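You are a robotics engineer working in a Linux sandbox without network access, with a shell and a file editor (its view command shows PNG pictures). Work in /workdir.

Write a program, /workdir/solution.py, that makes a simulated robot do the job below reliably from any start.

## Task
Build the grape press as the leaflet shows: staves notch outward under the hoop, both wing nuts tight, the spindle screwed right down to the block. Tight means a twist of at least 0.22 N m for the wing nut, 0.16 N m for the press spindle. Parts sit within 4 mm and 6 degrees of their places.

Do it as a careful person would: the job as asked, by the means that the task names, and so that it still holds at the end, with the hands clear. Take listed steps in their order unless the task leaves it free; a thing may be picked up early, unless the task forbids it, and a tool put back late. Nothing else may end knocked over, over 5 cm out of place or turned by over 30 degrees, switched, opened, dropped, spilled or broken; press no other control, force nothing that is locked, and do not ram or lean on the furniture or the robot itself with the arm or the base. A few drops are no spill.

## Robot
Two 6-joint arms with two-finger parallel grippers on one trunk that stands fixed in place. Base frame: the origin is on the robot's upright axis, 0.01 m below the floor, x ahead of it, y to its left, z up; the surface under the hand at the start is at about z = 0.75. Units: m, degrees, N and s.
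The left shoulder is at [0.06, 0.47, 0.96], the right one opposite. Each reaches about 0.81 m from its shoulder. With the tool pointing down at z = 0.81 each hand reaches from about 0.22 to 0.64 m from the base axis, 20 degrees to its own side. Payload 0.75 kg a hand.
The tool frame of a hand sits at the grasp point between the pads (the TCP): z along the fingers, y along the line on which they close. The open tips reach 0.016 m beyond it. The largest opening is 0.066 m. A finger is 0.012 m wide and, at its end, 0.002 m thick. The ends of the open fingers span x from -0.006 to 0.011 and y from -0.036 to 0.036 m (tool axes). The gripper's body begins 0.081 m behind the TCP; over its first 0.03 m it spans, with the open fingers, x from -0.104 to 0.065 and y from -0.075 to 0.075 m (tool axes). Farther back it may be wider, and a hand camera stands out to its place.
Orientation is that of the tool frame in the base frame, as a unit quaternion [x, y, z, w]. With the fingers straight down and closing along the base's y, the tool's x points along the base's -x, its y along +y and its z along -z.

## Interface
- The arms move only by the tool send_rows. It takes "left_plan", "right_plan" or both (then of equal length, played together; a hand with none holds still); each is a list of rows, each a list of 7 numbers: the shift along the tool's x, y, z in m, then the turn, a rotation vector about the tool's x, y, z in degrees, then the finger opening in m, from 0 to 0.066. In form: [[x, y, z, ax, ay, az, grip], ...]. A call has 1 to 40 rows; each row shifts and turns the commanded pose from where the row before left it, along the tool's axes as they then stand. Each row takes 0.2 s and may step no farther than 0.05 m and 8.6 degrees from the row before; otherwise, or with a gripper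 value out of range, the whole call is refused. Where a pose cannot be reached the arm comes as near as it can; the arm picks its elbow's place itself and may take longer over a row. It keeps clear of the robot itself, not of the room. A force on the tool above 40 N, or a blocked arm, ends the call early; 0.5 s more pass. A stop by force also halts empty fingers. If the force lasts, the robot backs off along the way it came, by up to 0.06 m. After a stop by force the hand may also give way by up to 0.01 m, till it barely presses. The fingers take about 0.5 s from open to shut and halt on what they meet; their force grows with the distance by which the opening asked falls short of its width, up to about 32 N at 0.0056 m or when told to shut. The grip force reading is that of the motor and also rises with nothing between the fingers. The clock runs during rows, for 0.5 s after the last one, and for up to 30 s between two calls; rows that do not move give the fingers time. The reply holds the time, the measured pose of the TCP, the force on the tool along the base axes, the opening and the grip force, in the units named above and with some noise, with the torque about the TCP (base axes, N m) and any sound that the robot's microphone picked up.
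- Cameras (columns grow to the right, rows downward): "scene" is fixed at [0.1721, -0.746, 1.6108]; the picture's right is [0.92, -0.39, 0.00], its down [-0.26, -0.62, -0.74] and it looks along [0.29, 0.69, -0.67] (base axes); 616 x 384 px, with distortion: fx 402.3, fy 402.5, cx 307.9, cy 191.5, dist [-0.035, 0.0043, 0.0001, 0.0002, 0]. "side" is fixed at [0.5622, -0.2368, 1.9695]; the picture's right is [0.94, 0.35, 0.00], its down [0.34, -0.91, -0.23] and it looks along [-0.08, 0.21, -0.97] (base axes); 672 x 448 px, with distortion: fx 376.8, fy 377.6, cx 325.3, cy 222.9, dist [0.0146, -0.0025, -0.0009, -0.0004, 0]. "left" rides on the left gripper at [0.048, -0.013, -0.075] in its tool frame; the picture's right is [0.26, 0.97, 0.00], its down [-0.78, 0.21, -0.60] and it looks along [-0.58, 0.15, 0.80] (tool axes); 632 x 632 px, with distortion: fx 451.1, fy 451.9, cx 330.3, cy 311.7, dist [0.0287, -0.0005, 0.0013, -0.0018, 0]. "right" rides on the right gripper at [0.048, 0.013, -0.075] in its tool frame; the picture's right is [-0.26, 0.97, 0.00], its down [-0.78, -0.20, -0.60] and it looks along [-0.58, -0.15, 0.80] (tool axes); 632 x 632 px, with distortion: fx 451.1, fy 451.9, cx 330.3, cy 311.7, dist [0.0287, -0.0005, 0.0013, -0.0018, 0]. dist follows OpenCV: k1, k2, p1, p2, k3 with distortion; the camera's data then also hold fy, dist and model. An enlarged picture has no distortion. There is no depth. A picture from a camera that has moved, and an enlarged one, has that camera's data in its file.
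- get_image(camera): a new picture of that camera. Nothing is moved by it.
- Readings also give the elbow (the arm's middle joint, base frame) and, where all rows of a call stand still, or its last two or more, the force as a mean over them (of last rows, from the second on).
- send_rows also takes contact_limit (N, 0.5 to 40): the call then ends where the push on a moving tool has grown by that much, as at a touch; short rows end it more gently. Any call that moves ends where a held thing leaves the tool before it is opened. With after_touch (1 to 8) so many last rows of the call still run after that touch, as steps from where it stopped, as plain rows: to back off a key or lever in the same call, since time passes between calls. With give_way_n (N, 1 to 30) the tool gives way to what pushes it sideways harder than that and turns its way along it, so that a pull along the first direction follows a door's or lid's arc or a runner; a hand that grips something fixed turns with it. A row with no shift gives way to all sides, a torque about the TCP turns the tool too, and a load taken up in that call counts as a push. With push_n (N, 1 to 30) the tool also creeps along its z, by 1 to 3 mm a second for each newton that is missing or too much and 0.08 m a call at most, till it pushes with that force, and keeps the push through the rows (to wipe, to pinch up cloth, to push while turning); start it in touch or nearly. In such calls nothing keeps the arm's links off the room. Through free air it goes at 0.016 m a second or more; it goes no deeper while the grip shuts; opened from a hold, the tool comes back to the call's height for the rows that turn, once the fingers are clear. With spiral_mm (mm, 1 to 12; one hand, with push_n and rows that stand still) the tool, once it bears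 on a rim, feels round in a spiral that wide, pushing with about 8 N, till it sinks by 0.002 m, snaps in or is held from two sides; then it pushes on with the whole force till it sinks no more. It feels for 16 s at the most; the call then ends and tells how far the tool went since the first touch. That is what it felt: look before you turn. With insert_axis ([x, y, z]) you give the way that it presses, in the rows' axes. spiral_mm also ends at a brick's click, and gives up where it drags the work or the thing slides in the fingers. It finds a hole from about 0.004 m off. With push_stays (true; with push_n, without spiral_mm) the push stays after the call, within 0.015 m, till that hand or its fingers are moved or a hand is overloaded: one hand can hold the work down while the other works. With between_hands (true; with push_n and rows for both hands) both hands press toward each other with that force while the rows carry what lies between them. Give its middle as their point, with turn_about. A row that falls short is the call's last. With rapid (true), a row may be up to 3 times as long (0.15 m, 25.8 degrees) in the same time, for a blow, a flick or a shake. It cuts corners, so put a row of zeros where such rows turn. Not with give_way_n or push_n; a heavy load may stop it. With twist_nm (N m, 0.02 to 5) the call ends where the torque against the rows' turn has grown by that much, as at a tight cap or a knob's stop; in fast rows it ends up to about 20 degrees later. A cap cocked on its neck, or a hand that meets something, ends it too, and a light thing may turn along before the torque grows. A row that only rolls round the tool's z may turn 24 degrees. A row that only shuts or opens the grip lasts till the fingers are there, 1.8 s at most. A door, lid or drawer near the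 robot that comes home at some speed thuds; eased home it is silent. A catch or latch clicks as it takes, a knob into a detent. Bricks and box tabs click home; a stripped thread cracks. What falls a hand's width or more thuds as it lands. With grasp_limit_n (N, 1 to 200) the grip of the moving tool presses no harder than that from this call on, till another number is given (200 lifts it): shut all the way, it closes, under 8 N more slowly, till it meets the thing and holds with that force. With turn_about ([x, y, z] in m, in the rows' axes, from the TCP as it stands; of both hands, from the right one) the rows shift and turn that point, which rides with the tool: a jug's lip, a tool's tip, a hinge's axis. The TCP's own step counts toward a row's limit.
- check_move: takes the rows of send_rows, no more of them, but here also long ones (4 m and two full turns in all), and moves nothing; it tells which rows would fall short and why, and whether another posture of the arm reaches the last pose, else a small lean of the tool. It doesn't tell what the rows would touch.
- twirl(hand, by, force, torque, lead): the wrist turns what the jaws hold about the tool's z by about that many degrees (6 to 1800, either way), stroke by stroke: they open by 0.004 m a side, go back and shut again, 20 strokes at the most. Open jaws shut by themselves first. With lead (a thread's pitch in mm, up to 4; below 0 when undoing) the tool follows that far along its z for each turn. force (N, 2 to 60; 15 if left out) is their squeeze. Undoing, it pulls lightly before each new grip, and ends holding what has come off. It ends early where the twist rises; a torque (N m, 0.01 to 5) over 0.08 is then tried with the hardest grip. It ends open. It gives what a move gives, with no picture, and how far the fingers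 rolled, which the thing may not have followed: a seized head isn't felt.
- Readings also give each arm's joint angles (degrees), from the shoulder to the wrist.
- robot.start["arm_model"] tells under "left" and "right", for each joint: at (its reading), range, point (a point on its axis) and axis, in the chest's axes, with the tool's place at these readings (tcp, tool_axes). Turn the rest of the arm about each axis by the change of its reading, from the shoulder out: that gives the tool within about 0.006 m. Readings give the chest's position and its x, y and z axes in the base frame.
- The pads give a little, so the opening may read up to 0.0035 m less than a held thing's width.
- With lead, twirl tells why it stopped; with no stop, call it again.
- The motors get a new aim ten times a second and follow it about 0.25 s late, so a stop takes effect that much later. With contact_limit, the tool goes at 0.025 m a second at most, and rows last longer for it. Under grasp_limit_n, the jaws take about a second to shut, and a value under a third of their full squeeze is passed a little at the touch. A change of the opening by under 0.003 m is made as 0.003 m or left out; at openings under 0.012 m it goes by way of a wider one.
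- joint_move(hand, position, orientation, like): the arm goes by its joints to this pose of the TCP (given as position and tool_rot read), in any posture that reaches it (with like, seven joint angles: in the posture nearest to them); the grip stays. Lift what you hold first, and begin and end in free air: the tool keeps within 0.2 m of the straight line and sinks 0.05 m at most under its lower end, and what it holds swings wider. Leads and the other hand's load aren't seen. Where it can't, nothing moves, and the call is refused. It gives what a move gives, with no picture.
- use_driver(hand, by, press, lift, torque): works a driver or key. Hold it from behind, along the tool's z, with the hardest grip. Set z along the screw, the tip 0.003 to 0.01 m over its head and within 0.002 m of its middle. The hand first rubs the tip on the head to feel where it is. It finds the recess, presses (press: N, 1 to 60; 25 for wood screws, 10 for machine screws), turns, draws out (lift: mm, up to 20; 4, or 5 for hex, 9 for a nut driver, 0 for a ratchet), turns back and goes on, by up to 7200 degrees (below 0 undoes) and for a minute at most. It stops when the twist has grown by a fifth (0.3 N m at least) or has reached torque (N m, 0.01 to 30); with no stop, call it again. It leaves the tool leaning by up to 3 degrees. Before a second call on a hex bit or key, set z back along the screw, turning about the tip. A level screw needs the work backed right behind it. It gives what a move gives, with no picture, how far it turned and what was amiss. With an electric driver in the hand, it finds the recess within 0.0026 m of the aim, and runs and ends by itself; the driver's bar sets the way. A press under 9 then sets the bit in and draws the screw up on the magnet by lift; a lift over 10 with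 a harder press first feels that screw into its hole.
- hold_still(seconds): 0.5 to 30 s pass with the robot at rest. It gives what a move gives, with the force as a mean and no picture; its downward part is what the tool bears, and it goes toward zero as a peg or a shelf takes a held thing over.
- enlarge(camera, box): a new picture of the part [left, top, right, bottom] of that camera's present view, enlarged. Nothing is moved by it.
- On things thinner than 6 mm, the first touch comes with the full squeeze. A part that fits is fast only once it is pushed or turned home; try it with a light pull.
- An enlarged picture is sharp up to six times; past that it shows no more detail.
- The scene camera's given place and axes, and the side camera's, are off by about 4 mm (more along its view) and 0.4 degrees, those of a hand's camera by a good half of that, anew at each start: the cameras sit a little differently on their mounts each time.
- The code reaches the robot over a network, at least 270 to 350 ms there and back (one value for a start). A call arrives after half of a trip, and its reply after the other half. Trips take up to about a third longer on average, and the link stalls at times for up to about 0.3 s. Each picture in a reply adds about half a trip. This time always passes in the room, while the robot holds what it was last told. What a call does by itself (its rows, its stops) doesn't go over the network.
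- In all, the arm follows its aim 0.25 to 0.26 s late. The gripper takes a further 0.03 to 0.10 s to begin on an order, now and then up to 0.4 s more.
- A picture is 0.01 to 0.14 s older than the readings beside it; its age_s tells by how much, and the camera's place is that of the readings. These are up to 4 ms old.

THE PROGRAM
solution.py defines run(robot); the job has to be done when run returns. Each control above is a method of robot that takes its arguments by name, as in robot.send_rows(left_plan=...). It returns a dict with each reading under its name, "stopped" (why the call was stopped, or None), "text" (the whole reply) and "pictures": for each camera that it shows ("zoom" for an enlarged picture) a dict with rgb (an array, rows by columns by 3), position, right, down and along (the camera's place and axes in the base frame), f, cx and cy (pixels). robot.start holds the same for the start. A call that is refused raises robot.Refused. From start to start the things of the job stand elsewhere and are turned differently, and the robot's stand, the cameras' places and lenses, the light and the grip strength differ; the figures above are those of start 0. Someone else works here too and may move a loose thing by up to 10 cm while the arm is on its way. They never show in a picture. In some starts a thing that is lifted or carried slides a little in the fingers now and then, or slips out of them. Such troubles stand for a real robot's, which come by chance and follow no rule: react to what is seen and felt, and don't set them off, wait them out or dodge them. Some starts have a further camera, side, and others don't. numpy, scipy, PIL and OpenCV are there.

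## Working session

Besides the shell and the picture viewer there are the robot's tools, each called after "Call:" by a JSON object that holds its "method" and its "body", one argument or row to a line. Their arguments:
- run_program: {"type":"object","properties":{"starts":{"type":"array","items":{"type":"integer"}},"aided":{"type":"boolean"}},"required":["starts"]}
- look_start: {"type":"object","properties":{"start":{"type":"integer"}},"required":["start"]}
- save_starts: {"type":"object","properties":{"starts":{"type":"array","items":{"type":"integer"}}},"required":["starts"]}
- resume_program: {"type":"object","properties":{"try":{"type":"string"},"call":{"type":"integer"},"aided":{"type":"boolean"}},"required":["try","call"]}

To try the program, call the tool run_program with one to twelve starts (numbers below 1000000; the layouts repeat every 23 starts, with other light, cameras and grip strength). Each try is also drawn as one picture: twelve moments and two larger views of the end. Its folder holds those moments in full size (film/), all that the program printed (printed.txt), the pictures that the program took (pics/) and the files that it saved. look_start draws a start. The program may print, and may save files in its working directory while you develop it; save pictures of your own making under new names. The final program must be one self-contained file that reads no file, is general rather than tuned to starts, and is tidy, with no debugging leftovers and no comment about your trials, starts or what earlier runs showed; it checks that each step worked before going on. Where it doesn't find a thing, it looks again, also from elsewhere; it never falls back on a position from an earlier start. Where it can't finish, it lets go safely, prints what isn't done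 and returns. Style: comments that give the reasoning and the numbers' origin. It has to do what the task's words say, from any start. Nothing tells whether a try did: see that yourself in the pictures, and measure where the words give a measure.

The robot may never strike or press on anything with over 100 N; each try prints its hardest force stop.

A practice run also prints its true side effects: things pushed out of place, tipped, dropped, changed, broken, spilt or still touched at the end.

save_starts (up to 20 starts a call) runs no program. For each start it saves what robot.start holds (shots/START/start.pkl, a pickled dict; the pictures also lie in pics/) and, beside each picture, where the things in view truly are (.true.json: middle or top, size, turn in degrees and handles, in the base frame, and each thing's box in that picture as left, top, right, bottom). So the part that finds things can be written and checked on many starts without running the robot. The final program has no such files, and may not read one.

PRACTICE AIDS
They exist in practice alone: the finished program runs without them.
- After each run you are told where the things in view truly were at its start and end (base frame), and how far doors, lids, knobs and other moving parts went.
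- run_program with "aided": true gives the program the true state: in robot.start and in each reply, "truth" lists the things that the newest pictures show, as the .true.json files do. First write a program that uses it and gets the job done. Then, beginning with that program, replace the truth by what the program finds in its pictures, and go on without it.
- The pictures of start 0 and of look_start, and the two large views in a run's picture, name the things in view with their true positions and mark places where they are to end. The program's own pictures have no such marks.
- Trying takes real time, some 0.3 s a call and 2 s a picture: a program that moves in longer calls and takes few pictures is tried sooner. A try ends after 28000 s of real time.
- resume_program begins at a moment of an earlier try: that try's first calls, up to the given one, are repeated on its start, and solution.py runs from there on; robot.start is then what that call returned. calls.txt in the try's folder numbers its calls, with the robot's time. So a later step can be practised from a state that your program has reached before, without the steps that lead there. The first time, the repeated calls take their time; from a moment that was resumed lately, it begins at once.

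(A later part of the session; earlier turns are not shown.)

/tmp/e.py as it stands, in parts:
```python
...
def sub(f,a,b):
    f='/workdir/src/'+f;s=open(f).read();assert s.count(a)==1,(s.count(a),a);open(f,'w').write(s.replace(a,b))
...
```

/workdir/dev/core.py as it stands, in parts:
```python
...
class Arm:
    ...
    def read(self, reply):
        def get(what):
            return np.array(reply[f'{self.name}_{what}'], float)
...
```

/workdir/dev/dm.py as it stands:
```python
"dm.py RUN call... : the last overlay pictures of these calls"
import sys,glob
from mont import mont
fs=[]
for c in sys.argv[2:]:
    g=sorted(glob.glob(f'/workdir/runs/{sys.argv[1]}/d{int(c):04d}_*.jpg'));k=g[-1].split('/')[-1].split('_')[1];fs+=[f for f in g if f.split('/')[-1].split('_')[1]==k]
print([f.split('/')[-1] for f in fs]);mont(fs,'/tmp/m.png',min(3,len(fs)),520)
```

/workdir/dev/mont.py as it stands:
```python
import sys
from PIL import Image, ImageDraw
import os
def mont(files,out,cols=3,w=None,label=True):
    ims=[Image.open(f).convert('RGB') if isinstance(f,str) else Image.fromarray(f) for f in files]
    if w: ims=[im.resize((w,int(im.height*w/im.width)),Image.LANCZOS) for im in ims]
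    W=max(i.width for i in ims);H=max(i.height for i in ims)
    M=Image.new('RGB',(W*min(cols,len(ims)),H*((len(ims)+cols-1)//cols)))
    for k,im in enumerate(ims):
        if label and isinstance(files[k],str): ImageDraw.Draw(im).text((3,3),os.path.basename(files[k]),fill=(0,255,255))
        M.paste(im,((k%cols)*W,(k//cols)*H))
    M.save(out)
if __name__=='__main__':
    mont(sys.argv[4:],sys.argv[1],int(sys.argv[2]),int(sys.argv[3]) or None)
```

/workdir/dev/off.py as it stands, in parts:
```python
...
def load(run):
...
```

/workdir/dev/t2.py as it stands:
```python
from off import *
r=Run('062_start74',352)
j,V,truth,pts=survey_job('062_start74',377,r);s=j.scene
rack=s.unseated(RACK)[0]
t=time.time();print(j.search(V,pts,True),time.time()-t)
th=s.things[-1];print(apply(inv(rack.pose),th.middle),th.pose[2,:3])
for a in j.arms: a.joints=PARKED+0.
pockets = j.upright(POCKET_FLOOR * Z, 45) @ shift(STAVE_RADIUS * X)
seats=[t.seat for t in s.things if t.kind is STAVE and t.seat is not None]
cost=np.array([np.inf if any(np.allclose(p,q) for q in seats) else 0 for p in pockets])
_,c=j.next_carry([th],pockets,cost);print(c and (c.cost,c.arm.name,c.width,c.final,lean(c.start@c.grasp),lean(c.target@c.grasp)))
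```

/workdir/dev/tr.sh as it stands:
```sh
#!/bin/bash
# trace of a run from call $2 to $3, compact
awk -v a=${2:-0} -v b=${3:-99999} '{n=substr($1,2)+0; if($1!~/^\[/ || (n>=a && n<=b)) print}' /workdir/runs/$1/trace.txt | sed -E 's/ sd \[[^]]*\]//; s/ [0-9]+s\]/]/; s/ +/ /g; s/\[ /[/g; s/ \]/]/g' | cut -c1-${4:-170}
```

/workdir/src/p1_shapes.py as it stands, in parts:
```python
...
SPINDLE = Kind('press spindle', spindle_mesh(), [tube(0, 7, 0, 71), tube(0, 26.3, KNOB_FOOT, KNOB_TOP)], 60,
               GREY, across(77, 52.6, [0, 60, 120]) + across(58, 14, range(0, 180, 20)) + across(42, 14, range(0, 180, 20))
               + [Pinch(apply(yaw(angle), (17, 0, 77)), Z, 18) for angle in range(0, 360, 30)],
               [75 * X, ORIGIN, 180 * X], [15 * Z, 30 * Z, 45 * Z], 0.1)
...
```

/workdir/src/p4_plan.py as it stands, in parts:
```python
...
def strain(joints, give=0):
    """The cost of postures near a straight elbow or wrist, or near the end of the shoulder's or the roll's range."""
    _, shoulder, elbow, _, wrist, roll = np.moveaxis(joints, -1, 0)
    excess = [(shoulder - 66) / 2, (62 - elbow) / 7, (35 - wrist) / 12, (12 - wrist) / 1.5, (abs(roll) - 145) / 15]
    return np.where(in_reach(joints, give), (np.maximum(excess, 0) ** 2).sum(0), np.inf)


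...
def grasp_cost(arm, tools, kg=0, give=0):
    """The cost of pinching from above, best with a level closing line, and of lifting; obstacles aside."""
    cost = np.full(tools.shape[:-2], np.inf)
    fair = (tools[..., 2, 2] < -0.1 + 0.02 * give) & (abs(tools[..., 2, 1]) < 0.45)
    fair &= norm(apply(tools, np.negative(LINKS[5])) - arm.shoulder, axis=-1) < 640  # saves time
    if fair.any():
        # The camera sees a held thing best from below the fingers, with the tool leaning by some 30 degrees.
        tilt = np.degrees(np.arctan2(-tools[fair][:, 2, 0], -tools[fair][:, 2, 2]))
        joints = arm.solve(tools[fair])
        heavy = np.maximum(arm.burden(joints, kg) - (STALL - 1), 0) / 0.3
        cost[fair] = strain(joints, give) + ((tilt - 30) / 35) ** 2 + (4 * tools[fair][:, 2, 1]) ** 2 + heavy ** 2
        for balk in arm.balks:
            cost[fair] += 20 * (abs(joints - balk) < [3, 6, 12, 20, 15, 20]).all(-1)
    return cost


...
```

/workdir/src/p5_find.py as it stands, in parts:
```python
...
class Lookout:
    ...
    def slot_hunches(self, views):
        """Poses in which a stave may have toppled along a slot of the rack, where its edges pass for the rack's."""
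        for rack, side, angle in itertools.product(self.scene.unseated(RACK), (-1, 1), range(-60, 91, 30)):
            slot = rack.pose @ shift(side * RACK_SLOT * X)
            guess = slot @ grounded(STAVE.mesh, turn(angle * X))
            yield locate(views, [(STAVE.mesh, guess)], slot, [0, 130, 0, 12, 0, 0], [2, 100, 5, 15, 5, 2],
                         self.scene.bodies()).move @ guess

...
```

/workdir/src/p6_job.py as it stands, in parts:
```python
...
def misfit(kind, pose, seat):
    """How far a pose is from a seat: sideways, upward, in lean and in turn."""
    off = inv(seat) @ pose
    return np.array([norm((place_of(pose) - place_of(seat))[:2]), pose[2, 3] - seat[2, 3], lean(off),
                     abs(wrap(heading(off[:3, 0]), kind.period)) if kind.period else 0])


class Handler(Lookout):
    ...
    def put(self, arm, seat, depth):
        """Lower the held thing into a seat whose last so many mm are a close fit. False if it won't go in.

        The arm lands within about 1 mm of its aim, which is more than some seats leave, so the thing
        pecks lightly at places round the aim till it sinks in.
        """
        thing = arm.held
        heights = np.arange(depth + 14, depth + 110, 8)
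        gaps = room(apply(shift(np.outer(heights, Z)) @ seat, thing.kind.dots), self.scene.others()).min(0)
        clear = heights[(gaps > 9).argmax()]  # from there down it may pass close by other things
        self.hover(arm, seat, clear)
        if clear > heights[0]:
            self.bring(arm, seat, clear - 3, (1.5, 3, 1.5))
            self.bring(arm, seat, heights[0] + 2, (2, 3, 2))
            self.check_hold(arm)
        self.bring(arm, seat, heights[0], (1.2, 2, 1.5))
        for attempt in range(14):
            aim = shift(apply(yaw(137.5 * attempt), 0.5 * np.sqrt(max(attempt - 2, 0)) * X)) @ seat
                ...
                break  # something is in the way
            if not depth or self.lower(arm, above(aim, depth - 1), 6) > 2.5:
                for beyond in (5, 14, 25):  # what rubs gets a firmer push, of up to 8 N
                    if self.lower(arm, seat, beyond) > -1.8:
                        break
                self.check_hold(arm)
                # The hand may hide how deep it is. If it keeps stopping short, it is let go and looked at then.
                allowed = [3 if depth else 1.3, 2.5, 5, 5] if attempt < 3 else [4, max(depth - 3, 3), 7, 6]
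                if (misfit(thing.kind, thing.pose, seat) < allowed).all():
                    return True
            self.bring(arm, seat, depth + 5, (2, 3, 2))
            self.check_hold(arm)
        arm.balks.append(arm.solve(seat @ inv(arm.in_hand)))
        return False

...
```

```bash
cd /workdir && sed -i 's/(-1, 1), range(-60, 91, 30)):/(-1, 1), range(-90, 91, 30)):/' src/p5_find.py && python3 dev/build.py && timeout 400 dev/py t2.py; cat > dev/t3.py <<'E'
from off import *
L,P=load(sys.argv[1]);a,b=map(int,sys.argv[2:4]);h=sys.argv[4]
for n,k,q,i in L:
    if a<=i<=b and f'{h}_joint angles' in q and n!='get_image' and n!='enlarge':
        print(i,n[:4],len(k.get(h+'_plan',[])),np.delete(q[h+'_joint angles'],2),(np.array(q[h+'_position'])*1000).round(),np.round(q[h+'_contact_force']),round(q[h+'_finger_gap']*1000,1),(q.get('stopped') or '')[:60])
E
timeout 100 dev/py t3.py 062_start72 194 256 right
```

```text
True 19.512351036071777
[-44.04  23.3   16.61] [-0.02  1.    0.01]
(np.float64(6.02646501932505), 'left', np.float64(13.6), np.True_, np.float64(150.3269381006744), np.float64(119.99999999999999))
197 send 10 [ 44.8  46.6  59.6  24.8  52.7 -53.5] [455.  17. 867.] [3. 2. 5.] 22.2 
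198 send 2 [ 44.8  47.   59.8  24.6  52.4 -53.6] [455.  16. 862.] [-0. -1.  5.] 22.2 
200 send 5 [ 44.8  48.8  62.2  26.7  48.5 -56.2] [453.  16. 834.] [3. 3. 5.] 22.2 
202 send 2 [ 44.9  48.8  62.4  26.7  48.  -56.3] [453.  16. 833.] [2. 0. 2.] 22.2 
203 send 2 [ 44.9  48.8  62.4  27.2  47.7 -57. ] [453.  17. 833.] [4. 4. 3.] 22.2 
204 send 2 [ 44.7  48.8  62.4  27.6  47.7 -57.2] [454.  17. 834.] [2. 2. 2.] 7.0 
205 send 5 [ 44.7  45.1  60.3  25.5  52.6 -54.1] [454.  17. 879.] [ 0.  0. -8.] 7.0 
207 send 39 [  22.    41.7   50.2   16.3  111.6 -152.7] [ 471. -248.  959.] [4. 2. 5.] 7.2 stopped in row 39 (right hand): the force on the tool passed
208 send 11 [  21.8   42.    49.7   16.3  111.4 -153. ] [ 474. -248.  958.] [-22.  -8.  30.] 7.0 
209 send 7 [  22.1   41.9   50.1   16.5  111.6 -152.4] [ 471. -246.  957.] [-11.  -4.   0.] 7.2 stopped in row 6 (right hand): the force on the tool passed 
210 send 7 [  22.1   41.9   50.4   16.5  111.5 -152. ] [ 470. -246.  956.] [2. 0. 4.] 7.2 stopped in row 6 (right hand): the force on the tool passed 
214 send 10 [  21.    48.4   41.1   20.5  120.8 -151.8] [ 471. -248.  955.] [22.  8. 10.] 7.2 stopped in row 7 (right hand): the force on the tool passed 
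215 send 8 [  20.7   51.9   36.2   22.9  125.4 -150.4] [ 470. -247.  954.] [8. 2. 6.] 7.4 stopped in row 6 (right hand): the force on the tool passed 
216 send 8 [  20.6   53.4   34.3   24.2  127.3 -150.1] [ 468. -247.  953.] [22.  8.  8.] 7.4 stopped in row 6 (right hand): the force on the tool passed 
217 send 8 [  20.7   53.4   35.8   24.7  127.3 -150.5] [ 464. -246.  949.] [23.  8.  9.] 7.2 stopped in row 6 (right hand): the force on the tool passed 
218 send 8 [  20.8   53.3   36.7   24.7  127.2 -150.9] [ 462. -246.  947.] [-12.  -2.  24.] 7.2 
222 send 13 [  20.9   49.7   41.    24.2  125.9 -151. ] [ 455. -248.  958.] [29. 12.  2.] 7.2 
223 send 15 [  20.2   46.2   43.7   24.8  124.7 -151.3] [ 453. -252.  976.] [-23.  -7.  -4.] 7.2 
224 send 16 [  20.    48.1   42.    25.   124.7 -151.1] [ 458. -251.  966.] [-20.  -6.  -4.] 7.2 
225 send 16 [  20.    48.5   41.3   24.5  124.9 -151.2] [ 460. -252.  966.] [-25.  -8.  -5.] 7.2 
226 send 40 [  22.1   36.4   50.2   19.7  115.  -152.2] [ 455. -244. 1009.] [-21.  -9.  -7.] 7.2 
227 send 39 [  19.8   50.3   39.9   25.   125.4 -151. ] [ 463. -252.  958.] [-26.  -8.  -4.] 7.2 
228 send 16 [  20.1   47.6   42.3   24.9  124.9 -151. ] [ 457. -252.  970.] [-25.  -9.  -4.] 7.2 
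229 send 16 [  20.1   47.8   41.9   24.7  125.1 -151.3] [ 457. -252.  970.] [-26.  -8.  -4.] 7.2 
233 send 21 [  20.3   44.8   44.8   24.9  125.2 -150.9] [ 448. -253.  984.] [1. 1. 3.] 7.2 
234 send 21 [  20.4   44.6   46.    25.2  125.  -150.9] [ 445. -252.  982.] [-24.  -7.  -5.] 7.2 
235 send 40 [  25.1   23.2   63.4   16.7  105.9 -151.7] [ 425. -238. 1043.] [-16.  -8.  -8.] 7.2 
236 send 40 [  21.9   37.3   51.7   21.7  118.1 -152.1] [ 442. -246. 1002.] [-22.  -8.  -6.] 7.2 
237 send 26 [  20.2   46.2   44.6   25.2  125.4 -151. ] [ 449. -253.  975.] [-24.  -8.  -5.] 7.2 
238 send 21 [  20.4   44.2   46.2   25.3  125.1 -150.8] [ 444. -252.  984.] [-22.  -7.  -4.] 7.2 
239 send 21 [  20.6   43.9   46.4   25.1  125.  -151.1] [ 443. -252.  985.] [-24.  -7.  -5.] 7.2 
243 send 21 [  20.1   45.    45.4   25.8  124.8 -150.6] [ 448. -252.  981.] [-24.  -8.  -5.] 7.2 
244 send 21 [  20.1   44.6   46.1   25.7  124.7 -150.7] [ 446. -253.  981.] [-24.  -8.  -5.] 7.2 
245 send 31 [ -52.9   47.4   90.7   84.7  110.9 -167.6] [ 450. -678.  937.] [-9.  9.  6.] 7.2 
246 send 21 [ -52.8   47.4   91.8   87.8  115.5 -175.1] [ 443. -677.  953.] [ 5. -6. -3.] 7.2 
247 send 26 [ -52.8   47.4   91.9   88.3  115.9 -175.2] [ 442. -677.  954.] [ 0. -2. -1.] 7.2 
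249 send 26 [ -52.8   47.4   91.9   88.3  116.  -175.2] [ 442. -677.  955.] [ 2. -4. -4.] 7.2 
250 send 26 [ -52.8   47.4   91.8   88.3  116.6 -175.2] [ 441. -676.  956.] [-3.  5. -0.] 7.2 
251 send 40 [ -52.8   47.4   91.8   88.6  116.9 -175.3] [ 440. -677.  957.] [-4.  5. -1.] 7.2 
252 send 40 [ -53.1   48.4   90.1   82.5  109.6 -167. ] [ 449. -678.  924.] [-7.  9.  6.] 7.2 
253 send 40 [ -52.7   50.8   86.6   76.3  102.5 -156.4] [ 459. -681.  883.] [-9. 10.  6.] 7.2 
254 send 16 [ -52.    52.6   84.6   74.   100.3 -152.3] [ 464. -680.  864.] [-9. 10.  6.] 7.2 
256 send 7 [ -53.7   46.7   88.2   73.9  100.9 -151.5] [ 452. -686.  898.] [  9. -12.  -9.] 7.2 
```

```bash
cd /workdir && dev/tr.sh 062_start72 194 223 200; ls runs/062_start72/d02[012]* | cut -d/ -f3 | tr '\n' ' '; dev/py dm.py 062_start72 206 213
```

```text
[196] inspected oak stave [-44.2 213.2 -1.6 0.3 179.7]
[196] TAKE oak stave right 8.0 swivel 0 [-3. -6. 88.5] tilt 30 cost 1.8 final True at [-44.2 213.2 -1.6 0.3 179.7] ([0.449, 0.016, 0.779], 176.0, 0, [0.731, 0.826])
[198] settle 1.6 1 [0.5 -1.2 0.9 -0.3 0.1 0.1] q [44.9 47. 59.8 24.6 52.4 -53.6]
[199] check_place sup 0.68 n 162 [-1.2 -0.2 0.4 0.2 0.1 0.2]
[200] settle 1.3 1 [-0.5 -1.1 -0.6 -0. 0.1 -0.1] q [44.8 48.8 62.2 26.7 48.5 -56.2]
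[201] check_place sup 0.71 n 221 [0.3 0.7 -0.1 0.1 -0.1 0.2]
[203] settle 0.6 2 [-0.1 0.2 -0.5 0.4 -0.3 -0.1] q [44.9 48.8 62.4 27.2 47.7 -57.]
[204] grip 0 gap 7.0
[206] check_hold sup 0.63 n 171 [0.3 -0.8 -0.3 -0.5 -0.6 -0.5]
[206] check_hold sup 0.62 n 170 [0.1 -0.8 -0. -0.6 -0.6 -0.6]
[206] PUT oak stave [0. -54.8 36. 0. -90.] gap 7.0
[207] ! send_rows stopped in row 39 (right hand): the force on the tool passed its limit at 40 N (the readings are from after the stop); the commanded pose is now the measured one
[209] ! send_rows stopped in row 6 (right hand): the force on the tool passed its limit at 52 N (the readings are from after the stop); the commanded pose is now the measured one
[210] ! send_rows stopped in row 6 (right hand): the force on the tool passed its limit at 46 N (the readings are from after the stop); the commanded pose is now the measured one
[210] settle 46.9 2 [-0.1 8.2 46.2 1.8 -2.2 -0.4] q [22.1 41.9 50.4 16.5 111.5 -152.]
[213] check_hold sup 0.30 n 388 [0. -0.1 -0. -0.9 0.8 0.7]
[213] check_hold sup 0.65 n 329 [-1.1 -0.2 -1.8 -0.6 16.7 2.7]
[214] ! send_rows stopped in row 7 (right hand): the force on the tool passed its limit at 40 N (the readings are from after the stop); the commanded pose is now the measured one
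[215] ! send_rows stopped in row 6 (right hand): the force on the tool passed its limit at 40 N (the readings are from after the stop); the commanded pose is now the measured one
[216] ! send_rows right hand out of reach, approached as far as the arm can: row 5 (row 5: joint 5 at its end (1 is at the shoulder); short by 0.007 m and 1.0 degrees) | stopped in row 6 (right hand):
[216] settle 50.6 3 [1. 6.4 50.2 0.5 -5.2 -0.8] q [20.6 53.4 34.3 24.2 127.3 -150.1]
[217] ! send_rows right hand out of reach, approached as far as the arm can: row 5 (row 5: joint 5 at its end (1 is at the shoulder); short by 0.009 m and 1.0 degrees) | stopped in row 6 (right hand):
[218] ! send_rows right hand out of reach, approached as far as the arm can: row 4 (row 4: joint 5 at its end (1 is at the shoulder); short by 0.008 m and 1.0 degrees)
[218] settle 48.0 2 [-9.4 7.7 46.5 0.7 -3. -0.1] q [20.8 53.3 36.7 24.7 127.2 -150.9]
[221] check_hold sup 0.26 n 382 [-0.7 -0.3 0.8 -0.2 -0.9 -2.2]
[221] check_hold sup 0.46 n 318 [1.9 0.2 0.2 -0.7 20.6 -1.9]
[221] check_hold sup 0.28 n 408 [-3.1 -1.8 -1.6 -0.2 1.8 2.5]
[222] ! send_rows right hand out of reach, approached as far as the arm can: row 3 (row 3: joint 5 at its end (1 is at the shoulder); short by 0.005 m and 2.0 degrees)
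[223] settle 89.4 2 [16.1 2.3 87.9 1.6 -26.7 -0.9] q [20.2 46.1 43.7 24.8 124.7 -151.3]
d0201_024_check_place0.jpg d0206_025_check_hold0.jpg d0206_026_check_hold0.jpg d0213_027_check_hold0.jpg d0213_027_check_hold1.jpg d0213_027_check_hold2.jpg d0213_028_check_hold0.jpg d0213_028_check_hold1.jpg d0213_028_check_hold2.jpg d0221_029_check_hold0.jpg d0221_029_check_hold1.jpg d0221_029_check_hold2.jpg d0221_030_check_hold0.jpg d0221_030_check_hold1.jpg d0221_030_check_hold2.jpg d0221_031_check_hold0.jpg d0221_031_check_hold1.jpg d0221_031_check_hold2.jpg ['d0206_026_check_hold0.jpg', 'd0213_028_check_hold0.jpg', 'd0213_028_check_hold1.jpg', 'd0213_028_check_hold2.jpg']
```

View /tmp/m.png

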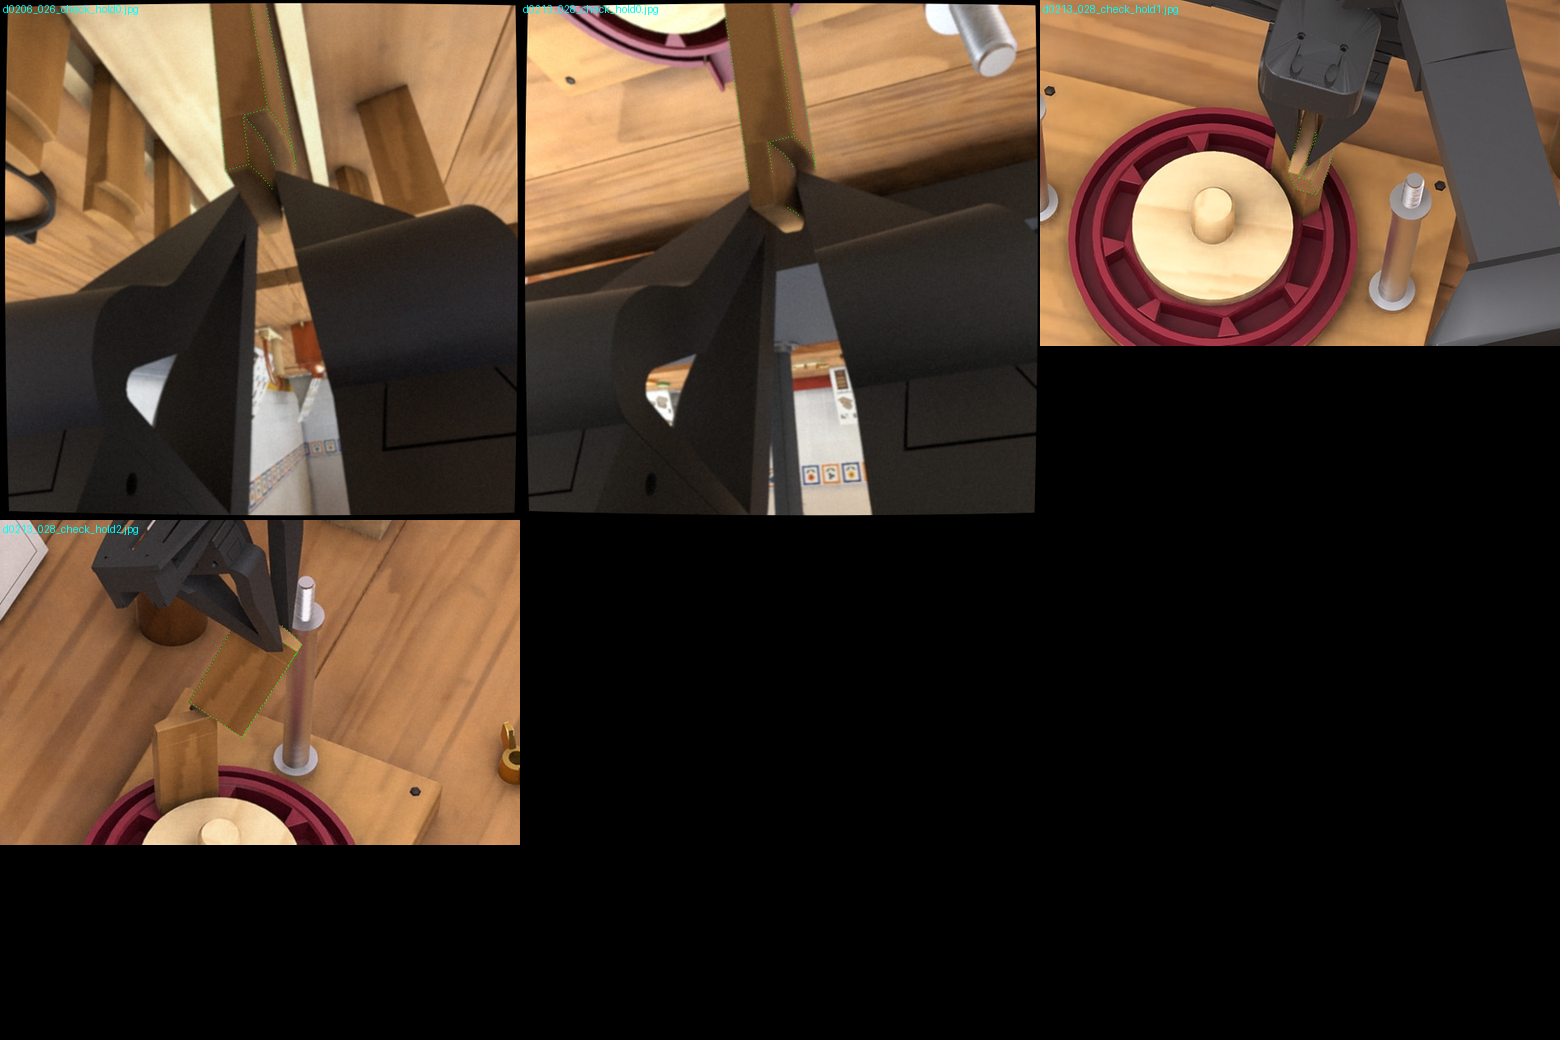

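```bash
cd /workdir && cat src/p7_screw.py; dev/tr.sh 062_start74 1078 1116 150 | grep -v check_place; timeout 100 dev/py t3.py 062_start74 1086 1112 left
```

```text
# ---------------------------------------------------------------------------------------------
# Turning threads
# ---------------------------------------------------------------------------------------------

# pitch: mm a turn. end: the height at which it gets tight. opening: lets the fingers pass round it.
# holds, the firmest first: (heading of the closing line on the thing, how far off that may be,
# height on its axis, how far the fingertips go past that point).
Thread = namedtuple('Thread', 'pitch end opening holds')
THREADS = {NUT: Thread(1.5, COLLAR_TOP + BEAM_THICK, 58, [(78, 34, 10, 3), (0, 15, 17, 8)]),
           SPINDLE: Thread(2, TRAY_TOP + PLATE_THICK + BLOCK_HIGH, WIDE_OPEN, [(0, 90, 78, 6)])}
WAYS, TILTS = np.meshgrid(np.arange(0, -360, -5), np.arange(-70, 71, 5))
# The tool as for aimed(), with its fingertips by bite past a height on the thread's axis.
Stance = namedtuple('Stance', 'way tilt height bite')


def stance_tools(thing, stances):
    way, tilt, height, bite = np.moveaxis(np.array(stances, float), -1, 0)
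    return aimed(place_of(thing.pose) + np.multiply.outer(height, Z), way, tilt) @ shift(np.multiply.outer(bite, Z))


def evenly(path, step):
    """The postures of a fine path between which no joint goes much farther than step."""
    gone = np.r_[0, np.cumsum(abs(np.diff(path, axis=0)).max(1))]
    return path[np.searchsorted(gone, np.linspace(0, gone[-1], int(gone[-1] / step) + 2)[1:] - 1e-9)]


class Turner(Handler):
    """Screws wing nuts and the spindle down."""

    def swings(self, arm, thing, tools, bearable=3):
        """For tools that stand 5 degrees apart along their rows, how far the hand can swing on from each."""
        joints = arm.solve(tools)
        free = (strain(joints) < bearable) & (arm.burden(joints, 0) < LIFTABLE)
        if free.any():
            hand = arm.hand(THREADS[thing.kind].opening)
            free[free] = room(apply(tools[free], hand), self.scene.others(thing), slack_of(hand)).min(0) > 1
        return 5 * np.cumprod([np.roll(free, -k, -1) for k in range(37)], 0)[1:].sum(0)

    def best_stroke(self, thing, arm_now, stance_now, firm):
        """The arm, the stance to start from and the angle of the longest stroke on a thing as it stands."""
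        best, holds = (0, None, None, 0), THREADS[thing.kind].holds
        for arm, hold in itertools.product(self.arms, holds):
            line, leeway, height, bite = hold
            stances = np.stack(np.broadcast_arrays(WAYS, TILTS, height, bite), -1)
            angles = self.swings(arm, thing, stance_tools(thing, stances))
            askew = wrap(WAYS + 90 - heading(thing.pose[:3, 0]) - line, 180)
            worth = 100 + angles - 8 * abs(askew) / leeway - abs(TILTS - 30) / 10
            if firm and hold is holds[0]:  # a finger meets a wing 23 degrees past the middle of the hold
                worth += 200 * (angles > askew + 45)
            worth *= (angles > 0) * (abs(askew) <= leeway) * (1 if arm is arm_now else 0.8)
            if stance_now:
                worth *= np.where(abs(TILTS - stance_now.tilt) < 20, 1, 0.9)
            k = np.unravel_index(worth.argmax(), worth.shape)
            if worth[k] > best[0]:
                best = worth[k], arm, Stance(*stances[k]), angles[k]
        if not best[0]:
            raise Trouble(f'no hand can swing round the {thing.kind.name}')
        return best[1:]

    def check_thread(self, arm, thing):
        """See how high a thing is on its thread and how it is turned; gives by how much it lags what was thought."""
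        period = thing.kind.period
        for look in lambda: [arm.look()], lambda: self.close_views(arm, thing):
            pose, fit = likeliest(look(), thing.kind, thing.pose @ yaw(np.arange(4) * period / 4),
                                  [0, 0, 3, 0, 0, period / 8], [0.4, 0.4, 2, 0.2, 0.2, 90], self.scene.bodies(thing), 2)
            if fit.support > SEEN:
                lag = heading(pose[:3, 0]) - heading(thing.pose[:3, 0])
                thing.pose = level(pose, pose[2, 3])
                return wrap(lag - 15, period) + 15
        raise Lost(thing)

    def swing(self, arm, thing, angle, piece=180, press=0):
        """Turn what the hand holds clockwise and down along its thread, piece by piece.

        Ends early, with True, once the fingers are prised 3 mm apart.
        """
        angles, start, least = np.arange(angle + 1.0), arm.tool, arm.gap
        moves = shift(np.outer(-angles / 360 * THREADS[thing.kind].pitch, Z)) @ yaw(-angles, place_of(thing.pose))
        path = arm.solve(moves @ start)
        for first in range(0, angle, piece):
            if not arm.follow(evenly(path[first:first + piece + 1], 5), press=press) or abs(arm.gap - least) > 3:
                break
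            least = min(least, arm.gap)
        gone = -heading((arm.tool @ inv(start))[:3, 0])
        thing.pose = moves[abs(wrap(angles - gone)).argmin()] @ thing.pose
        return arm.gap > least + 3

    def take_stance(self, thing, arm, stance, old):
        """Bring the open fingers round a thing for a stroke, by swinging back from an old stance if that can be done."""
        opening, path = THREADS[thing.kind].opening, None
        if old and abs(old.tilt - stance.tilt) < 20:
            now = old._replace(way=stance.way - 120 + wrap(heading(arm.tool[:3, 1]) - 90 - stance.way + 120))
            path = arm.solve(stance_tools(thing, np.linspace(now, stance, 90)))
        if path is None or not in_reach(path, 6).all():
            self.go(arm, above(stance_tools(thing, stance), 25), opening)
        else:
            arm.travel(evenly(path, 7), opening)
        arm.settle(stance_tools(thing, stance), within=(2, 2, 3))

    def screw_down(self, thing):
        """Turn a thing down its thread till it is tight. The torque reading is too rough to tell, but the grip does.

        A wing prises fingers that squeeze with 23 N or more apart by 0.3 mm a degree, which takes 0.4 N m.
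        Where there is no wing, the fingers slip round at about 0.3 N m. Both are more than the task asks.
        """
        thread, arm, stance, slips = THREADS[thing.kind], None, None, 0
        for _ in range(120):
            old_arm, old = arm, stance
            arm, stance, angle = self.best_stroke(thing, arm, stance, slips > 0)
            self.take_stance(thing, arm, stance, old if arm is old_arm else None)
            lag = self.check_thread(arm, thing)
            left = thing.pose[2, 3] - self.scene.table - thread.end
            if left < 1.5 and lag > 18:
                slips += 1
            elif thing.kind is SPINDLE:
                slips = 0
            if slips == (4 if thing.kind is NUT else 2):
                break
            if thing.kind is NUT and abs(lag) > 10:  # the wings stand otherwise than the stance was chosen for
                continue
            arm.settle(stance_tools(thing, stance), within=(2, 2, 3))
            arm.grip(0)
            if thing.kind is NUT and left < 2 and arm.gap < 35:
                if self.swing(arm, thing, angle, piece=8):
                    break
            else:  # short strokes keep slipping fingers on the thing; a light push helps the thread to catch
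                short = slips or (thing.kind is SPINDLE and left < 0)
                self.swing(arm, thing, min(angle, 30) if short else angle, press=2 * (left > 9.5))
            arm.grip(thread.opening)
        else:
            raise Trouble(f'the {thing.kind.name} does not get tight')
        self.release(arm, thing, WIDE_OPEN)
        self.check_thread(arm, thing)
        if thing.pose[2, 3] - self.scene.table > thread.end + 2:
            raise Trouble(f'the {thing.kind.name} sticks before it is down')

    def start_nut(self, arm, seat):
        """Set the held nut on its stud and give it a first stroke. False if it won't catch."""
        nut, mouth = arm.held, above(seat, NUT_LEAD_IN)
        for _ in range(4):
            self.hover(arm, mouth, 9)
            self.bring(arm, mouth, 2, (0.6, 1.2, 1))
            self.lower(arm, above(mouth, -1), 4)
            arm.follow([arm.joints], press=2)
            nut.pose = level(mouth, (arm.tool @ arm.in_hand)[2, 3])
            self.swing(arm, nut, self.swings(arm, nut, yaw(WAYS[0], place_of(mouth)) @ arm.tool, 6)[0], press=2)
            self.check_hold(arm)
            if (misfit(NUT, nut.pose, seat)[:3] < [2, 1.3, 5]).all():
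                return True
        return False
[1078] inspected press spindle [-192.4 -202.5 5.3 74.9 173.1]
[1078] TAKE press spindle left 14.0 swivel 0 [-0. 0. 42.] tilt 12 cost 12.1 final True at [-192.4 -202.5 5.3 74.9 173.1] ([0.328, -0.083, 0.761], -33.
[1080] settle 0.1 1 [-0. 0.1 0. 0.3 0.1 -0.1] q [65.5 56.7 47.9 -4.5 64.1 142.5]
[1082] settle 2.1 1 [-0.8 -0.1 -1.9 -0.3 0.5 0.2] q [66.2 57.7 51.8 -6.6 58. 144.7]
[1086] settle 1.0 3 [-0.2 0.9 -0.3 -0.1 -0.1 -0.2] q [65.2 59.7 46.9 -3.5 63.2 142.9]
[1087] grip 0 gap 13.0
[1089] check_hold sup 0.62 n 566 [-0.7 -0.2 0. -0.2 0.2 0.1]
[1089] check_hold sup 0.63 n 570 [-0.7 -0.1 0.1 -6.4 0.2 -2.5]
[1089] PUT press spindle [0.9 -0.1 161.3 0. 160.] gap 13.0
[1091] settle 2.6 1 [-0.2 -0.6 2.5 -0.7 0.4 0.3] q [61. 48. 49.2 -67. 93.1 98.4]
[1094] check_hold sup 0.57 n 872 [-0. 0.2 0.1 -0.8 -0.1 -0.3]
[1094] check_hold sup 0.59 n 870 [-0. 0.1 0. -3.3 -0.3 -1.2]
[1094] check_hold sup 0.57 n 866 [0.1 -0.2 -0. -0. -0.1 5.]
[1096] settle 1.5 2 [-0.9 -0.6 -1.1 0. -0.4 -0.2] q [61.3 47. 52.5 -68. 91.4 100.]
[1098] settle 0.7 2 [0.5 0.1 0.5 -0.1 0.1 -0.] q [61.1 47.7 52.8 -67.5 90.9 100.7]
[1099] lower [-0.2 -0.6 -4.7 -0.2 -0.3 0.]
[1100] lower [-0.3 -0.2 -0.9 -0.1 0. 0.1]
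[1103] check_hold sup 0.62 n 519 [0.2 0. -0.4 -1.6 -0.1 -0.9]
[1103] check_hold sup 0.72 n 516 [0.3 -0.1 -0.7 -5.2 -0.2 -2.1]
[1103] misfit [0.3 -0.9 0.3 5.7]
[1104] ! send_rows stopped in row 5 (left hand): the force on the tool passed its limit at 40 N (the readings are from after the stop); the commanded 
[1105] ! send_rows stopped in row 6 (left hand): the force on the tool passed its limit at 40 N (the readings are from after the stop); the commanded 
[1105] settle 31.9 2 [-0.9 0.2 -31.9 0.9 0.6 2.2] q [61.2 46.9 60. -68.1 85.7 104.4]
[1108] check_hold sup 0.68 n 510 [0.1 -0.1 0.1 0.5 -0.1 -0.8]
[1108] check_hold sup 0.69 n 512 [0.1 -0.1 0.1 0.6 -0.1 -0.8]
[1109] ! send_rows stopped in row 5 (left hand): the force on the tool passed its limit at 40 N (the readings are from after the stop); the commanded 
[1110] ! send_rows stopped in row 5 (left hand): the force on the tool passed its limit at 40 N (the readings are from after the stop); the commanded 
[1110] settle 28.9 2 [-0.6 0.1 -28.9 0.5 0.3 1.3] q [61.2 46.3 61. -68.3 85. 104.2]
[1111] ! send_rows stopped in row 16 (left hand): the force on the tool passed its limit at 40 N (the readings are from after the stop); the commanded
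[1111] lower [0.8 0.8 -26.1 0.5 -0.4 1.7]
[1112] lower [-0.3 0.1 -1.2 -0.5 0.8 0.4]
[1115] check_hold sup 0.72 n 521 [-0.1 -0. 0.1 0. 0.8 0.3]
[1115] check_hold sup 0.72 n 521 [-0.1 -0. 0.1 0.2 0.8 0.4]
[1115] misfit [0.3 -1.1 0.2 0.2]
[1115] put True 26
1086 send 2 [ 65.2  59.7  46.9  -3.5  63.2 142.9] [326. -81. 777.] [-9. 20.  3.] 28.0 
1087 send 2 [ 65.2  59.7  46.9  -3.6  63.1 143. ] [326. -81. 778.] [ 4. -8.  3.] 13.0 
1088 send 5 [ 65.2  56.   45.9  -3.6  68.1 142.7] [327. -79. 820.] [ -2.   3. -10.] 13.0 
1090 send 33 [ 61.3  48.   47.8 -67.   94.2  97.4] [ 480.   86. 1010.] [ 2. -5.  4.] 13.0 
1091 send 4 [ 61.   48.   49.2 -67.   93.1  98.4] [ 482.   87. 1003.] [  9. -16.   1.] 13.0 
1095 send 2 [ 61.1  47.   52.4 -67.5  91.4  99.7] [482.  88. 998.] [ 16. -29.  -4.] 13.0 
1096 send 2 [ 61.3  47.   52.5 -68.   91.4 100. ] [481.  86. 999.] [ 14. -26.  -3.] 13.0 
1097 send 4 [ 61.1  47.7  52.8 -67.7  90.9 100.8] [483.  87. 990.] [-3.  3.  2.] 13.0 
1098 send 2 [ 61.1  47.7  52.8 -67.5  90.9 100.7] [483.  87. 989.] [-2.  6. -0.] 13.0 
1099 send 7 [ 61.1  48.3  53.3 -67.5  90.6 101.4] [483.  87. 980.] [ 3. -4.  4.] 13.0 
1100 send 18 [ 61.1  49.7  54.9 -67.6  89.5 104.5] [482.  86. 959.] [-2.  3.  5.] 13.0 
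1104 send 6 [ 61.1  47.3  58.9 -67.5  86.4 104.5] [482.  87. 959.] [-10.  23.  -3.] 13.0 stopped in row 5 (left hand): the force on the tool passed i
1105 send 6 [ 61.2  46.9  60.  -68.1  85.7 104.4] [482.  87. 959.] [-4.  9. -1.] 13.0 stopped in row 6 (left hand): the force on the tool passed i
1109 send 5 [ 61.1  46.8  60.2 -68.1  85.6 104.3] [482.  87. 959.] [-3.  4.  0.] 13.0 stopped in row 5 (left hand): the force on the tool passed i
1110 send 5 [ 61.2  46.3  61.  -68.3  85.  104.2] [482.  87. 959.] [-8. 18. -3.] 13.2 stopped in row 5 (left hand): the force on the tool passed i
1111 send 22 [ 61.1  46.3  60.7 -67.7  85.1 104.6] [482.  87. 959.] [-0.  2. -2.] 13.0 stopped in row 16 (left hand): the force on the tool passed 
1112 send 9 [ 61.3  45.7  63.  -69.6  83.9 105.9] [482.  87. 959.] [-8.  9.  4.] 13.0 
```

```bash
cd /workdir && cat > /tmp/ed.py <<'E'
exec(open('/tmp/e.py').read())
sub('p6_job.py','''                if (misfit(thing.kind, thing.pose, seat) < allowed).all():
''','''                if (misfit(thing.kind, thing.pose, seat) < allowed)[:3 if thing.kind is SPINDLE else 4].all():
''')
sub('p6_job.py',"clear = heights[(gaps > 9).argmax()]","clear = heights[(gaps > 13).argmax()]")
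sub('p4_plan.py','''        cost[fair] = strain(joints, give) + ((tilt - 30) / 35) ** 2 + (4 * tools[fair][:, 2, 1]) ** 2 + heavy ** 2
''','''        bent = np.maximum(joints[:, 4] - 90, 0) / 9  # the wrist bends on as the hand rises
        cost[fair] = strain(joints, give) + np.square([(tilt - 30) / 35, 4 * tools[fair][:, 2, 1], heavy, bent]).sum(0)
''')
E
python3 /tmp/ed.py && python3 dev/build.py; dev/sum.sh 062_start73 | cut -c1-150
```

```text
[106] pressing plate right 24 swivel 0 [0. 0. 28.] tilt 38 cost 0.4 final True at [-118. -475.9 0.3 0.2 5.4]  >23
[142] LOST pressing plate [-0.8 2. 53.2 0.4 -60.3] []
[153] FOUND pressing plate [-1.6 2.2 55.4 1.9 -58.8] ([0.49, 0.00, 0.82], 104.0, 0, [0.8, 0.84])
[156] pressing plate right 24 swivel 0 [0. 0. 28.] tilt 38 cost 0.4 final True at [-0.6 2. 54.4 0.8 -58.3]  >8
[186] st left 34.2 swivel 0 [-4.3 0. 89.] tilt 45 cost 6.2 final True at [83.3 187.7 -0.1 0.1 -72.1]  >32
[234] LOST st [59. 2.9 35.2 3.1 3.3] []
[246] FOUND st [55. -0.4 35.3 0.2 -0.8] ([0.55, 0.0, 0.83], -2.0, 0, [0.78, 0.87])
[249] st left 34.2 swivel 0 [-4.3 0. 89.] tilt 45 cost 5.4 final True at [-114.6 257.7 -0.2 0.1 7.8]  >16
[278] LOST st [45. -40.9 30.8 0.3 -44.5] []
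[289] FOUND st [39.5 -38.8 35.2 0.2 -44.8] ([0.53, -0.03, 0.83], -48.0, 0, [0.78, 0.87])
[294] st left 8.0 swivel 0 [-3. 0. 88.5] tilt 22 cost 5.2 final True at [-159.7 141.2 -0.4 0.1 122.]  >23
[330] LOST st [41.5 36.8 34.2 1.4 43.8] []
[341] FOUND st [39.8 38.6 36.4 1. 45.2] ([0.53, 0.04, 0.83], 43.0, 0, [0.78, 0.87])
[344] st left 34.2 swivel 0 [-4.3 0. 89.] tilt 30 cost 3.1 final True at [-5.1 502.2 0.3 0.4 -100.8]  >17
[378] st left 8.0 swivel 0 [-3. -6. 88.5] tilt 30 cost 3.3 final True at [-246.4 272.4 -1.1 0.1 -35.3]  >20
[414] st left 8.0 swivel 0 [-3. -6. 88.5] tilt 67 cost 3.6 final True at [44.9 340.5 -0.7 0.1 179.8] 
[557] put False 134
[557] ASIDE st
[570] st left 8.0 swivel 0 [-3. -6. 88.5] tilt 60 cost 4.0 final True at [48.2 272.1 -1.2 0.1 178.2] 
[701] put False 120
[701] ASIDE st F
[746] LOST st [17.7 447.1 -1. 0. 7.3] ['fetch', 'inspect']
[757] FOUND st [0.2 465.7 5.1 89.7 -175.] ([0.51, 0.51, 0.75], 87.0, 90, [0.74, 0.76])
[760] st left 13.6 swivel 0 [-0.4 9. 73.] tilt 67 cost 5.7 final True at [-50.2 480.2 0.1 0.3 7.4] 
[908] put False 140
[908] ASIDE st
[922] st left 13.6 swivel 0 [-0.4 9. 73.] tilt 67 cost 5.7 final True at [-123.9 346. -0.4 0.8 -15.7] 
[991] put False 61
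[991] ASIDE st
[1007] st left 13.6 swivel 0 [-0.4 0. 73.] tilt 52 cost 8.2 final True at [-77.5 445. -0.1 0.3 6.5] 
[1035] st right 8.0 swivel 0 [-3. -6. 88.5] tilt 30 cost 0.3 final True at [-138.1 -16.5 -0.7 0.1 -97.8]  >20
[1074] st left 8.0 swivel 0 [-3. -6. 88.5] tilt 30 cost 0.5 final True at [-125.2 482.2 0.2 0.2 -121.9]  >49
[1140] LOST st [-34.2 -42.9 32.9 1.8 -137.2] []
[1151] FOUND st [-38.9 -39.1 36. 0.1 -134.4] ([0.45, -0.03, 0.83], -138.0, 0, [0.78, 0.87])
[1160] st left 34.2 swivel 0 [-1.5 -0. 74.] tilt 15 cost 3.8 final True at [-0.3 467.1 7. 89.9 -176.4]  >18
[1192] LOST st [-50.2 1.6 36.4 0.4 -0.2] []
[1203] FOUND st [-54.7 -0.2 35.7 0.5 177.1] ([0.44, 0.00, 0.83], 177.0, 0, [0.78, 0.87])
[1206] iron hoop left 4.1 swivel 0 [-42.7 42.7 7.5] tilt 30 cost 8.6 final False at [170.4 325.3 1.1 0.4 88.3]  F
[1257] iron hoop left 7.8 swivel 0 [72. 0. 7.] tilt 31 cost 0.3 final True at [16.5 485.7 0.3 1. 81.5] 
[1272] LOST iron hoop [14.5 481.1 1.4 1.6 80.4] ['fetch', 'take']
[1283] FOUND iron hoop [13.1 484.3 11.6 6.7 81.3] ([0.53, 0.48, 0.76], -12.0, 8, [0.74, 0.78])
[1286] iron hoop left 4.1 swivel 0 [-23.1 55.8 7.5] tilt 31 cost 2.4 final True at [13.1 483.8 11.9 7.2 80.9]  >21
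[1328] pressing block right 45.6 swivel 0 [0. 0. 68.] tilt 30 cost 0.3 final True at [40.3 -179.7 -0.2 0.2 7.]  >18
[1363] press beam right 36 swivel 0 [0. 0. 8.] tilt 37 cost 7.6 final True at [223.1 -361.7 0.8 0.3 55.6] 
[1369] SLIDE 4 3.94 3.64 >20
[1400] wing nut right 19.4 swivel 0 [0. 0. 7.] tilt 38 cost 1.3 final True at [-18.3 -423.1 0.5 0.2 43.8] 
[1423] START NUT True 15
[1534] !  row 22 (right hand): the held thing left the tool
[1576] wing nut right 19.4 swivel 0 [0. 0. 7.] tilt 8 cost 13.1 final False at [-128.9 -212. 0.4 0.1 17.3] 
[1599] wing nut left 19.4 swivel 0 [0. 0. 7.] tilt 30 cost 0.6 final True at [-156.3 -108.4 0.3 0.2 96.7] 
[1624] START NUT True 17
[1639] !  row 34 (left hand): the held thing left the tool
[1762] press spindle right 52.6 swivel 0 [0. 0. 77.] tilt 22 cost 7.9 final True at [-28.5 -307.6 5.3 74.4 134.9]  >10
[1955] END real 3933 cpu 425
```

```bash
cd /workdir && dev/tr.sh 062_start73 0 100 220 | grep -iE "calib|fault|base|fix" | head; dev/tr.sh 062_start73 414 465 120; dev/py dm.py 062_start73 427 437 447
```

```text
[5] likeliest press base 1 [653.1 332.3 735.1] 0.32
[6] likeliest press base 1 [654.9 349.3 739.8] 0.24
[8] likeliest press base 1 [499.1 9.4 741.9] 0.42
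[11] likeliest press base 1 [529.9 0.4 744.1] 0.32
[13] likeliest press base 1 [501.9 10.9 753.5] 0.69
[16] likeliest press base 1 [533. -0.3 742.6] 0.34
[18] likeliest press base 1 [493.5 14. 734.] 0.65
[21] likeliest press base 1 [489.3 9.7 745.6] 0.58
[41] CALIB left 9 [1.1 1.3 0.5 1.6 1.8 1. 1. 1.7 0.8] [30. 41.3 -1.7 -0.2 -0. -2.7 1.2 -0. 0. 2.2 -0.2 1.7 -0.1 -0.8 -1.9 -0. 0. 0.]
[61] CALIB right 9 [1.8 2.7 1.3 2.3 3.9 1.3 1.2 2.3 1.8] [-39.1 42.6 -0.5 -0.1 -0.1 -3. -1.3 -0. 0.2 -0.6 1.1 -0.2 1.6 1.8 1.8 0. -0.2 -0.2]
[414] inspected oak stave [44.9 340.5 -0.7 0.1 179.8]
[414] TAKE oak stave left 8.0 swivel 0 [-3. -6. 88.5] tilt 67 cost 3.6 final True at [44.9 340.5 -0.7 0.1 179.8] ([0.558
[415] settle 3.1 0 [-1. 1. 2.8 0.4 0.1 0.1] q [-7.4 48.4 74.7 62.7 86.2 -126.1]
[416] check_place sup 0.55 n 130 [0.1 1.8 0.8 0.1 -0.1 0.1]
[417] settle 2.1 1 [-0.6 -0. -2. 0.1 0.4 -0.3] q [-7.5 52.6 73.4 62.9 85.5 -128.7]
[418] check_place sup 0.72 n 185 [-1. 1.2 -0.2 -0. -0. -3.1]
[420] settle 0.7 2 [0.6 -0.3 -0.2 0. -0.1 0.1] q [-7.4 53.9 70.2 61.5 88.1 -128.4]
[421] grip 0 gap 6.9
[423] check_hold sup 0.58 n 155 [-0.4 -0.1 0.3 0.4 -0.7 0.3]
[423] check_hold sup 0.73 n 153 [-0.9 0.7 1.3 -2.7 0.3 -1.2]
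[423] PUT oak stave [0. -54.8 36. 0. -90.] gap 6.9
[427] settle 3.3 2 [-1.9 0.3 -2.7 0.5 0.2 0.5] q [66.1 52.3 58.3 -78.1 56.3 97.7]
[429] check_hold sup 0.55 n 264 [1.1 0.3 -1.6 -0.8 -0.7 -0.1]
[429] check_hold sup 0.65 n 274 [-0.8 0.6 2.9 -0.3 -0.8 -0.]
[430] settle 0.9 1 [0.3 -0.5 -0.7 0.4 -0. 0.6] q [66.2 52.1 58.4 -77.5 56. 97.4]
[430] settle 2.4 0 [0.3 -0.5 2.3 0.4 -0. 0.6] q [66.2 52.1 58.4 -77.5 56. 97.4]
[432] check_hold sup 0.64 n 268 [-0.3 0.1 0.1 0.1 -0.1 0.]
[432] check_hold sup 0.66 n 266 [-0.5 0.1 0. 0.1 -0.1 -0.]
[433] settle 1.5 1 [0.1 0.8 1.3 0.3 0.1 0.7] q [66.1 52.2 58.8 -77.5 56. 97.9]
[436] settle 0.9 3 [0.2 -0.5 -0.8 -0.3 0.4 -0.4] q [65.8 52.5 60.8 -79.3 53.8 100.8]
[437] lower [0.8 1.3 1.5 0.4 -0.2 -0.3]
[438] settle 3.3 1 [-0.3 -1.6 2.9 -0.7 0.1 -0.1] q [66. 52.1 60.6 -79.2 54.3 100.8]
[440] check_hold sup 0.64 n 251 [-1.4 -0.1 -0.7 0.5 0.6 -0.5]
[440] check_hold sup 0.64 n 251 [-1.5 -0.1 -0.7 0.5 0.6 -0.6]
[442] settle 0.5 2 [-0.1 -0.4 0.3 -0.3 -0.2 -0.3] q [66.2 53.1 60.6 -80.7 54.9 101.6]
[443] lower [-0.2 1.7 3.1 0.4 0.2 0.1]
[443] settle 3.4 0 [1.7 -0. -2.9 0.2 -0.4 0.1] q [66.2 53.8 59.4 -80.3 55.6 100.6]
[445] check_hold sup 0.66 n 244 [0.7 0.2 0.4 -0.2 1.2 0.3]
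[445] check_hold sup 0.67 n 243 [0.7 0.2 0.5 -0.2 1.2 0.3]
[453] settle 2.1 8 [-0.7 -2. 0.3 -0.7 -0.3 0.1] q [66.5 53.6 60.6 -82.6 55.6 103.9]
[454] lower [2. 0.9 2.1 0.3 -0.1 -0.]
[455] settle 1.3 1 [-0.8 -1. 0.3 -0. 0.3 0.2] q [66.4 53.4 59.8 -81. 55.7 101.7]
[457] check_hold sup 0.62 n 246 [-2. -0.2 -0.4 -0. 1.4 0.]
[457] check_hold sup 0.62 n 246 [-2. -0.2 -0.4 -0. 1.5 0.]
[465] settle 1.2 8 [0.5 -0.1 1.1 0. -0. -0.3] q [66.4 53.5 61.6 -84.5 55.4 105.]Traceback (most recent call last):
  File "/workdir/dev/dm.py", line 6, in <module>
    g=sorted(glob.glob(f'/workdir/runs/{sys.argv[1]}/d{int(c):04d}_*.jpg'));k=g[-1].split('/')[-1].split('_')[1];fs+=[f for f in g if f.split('/')[-1].split('_')[1]==k]
                                                                              ~^^^^
IndexError: list index out of range
```

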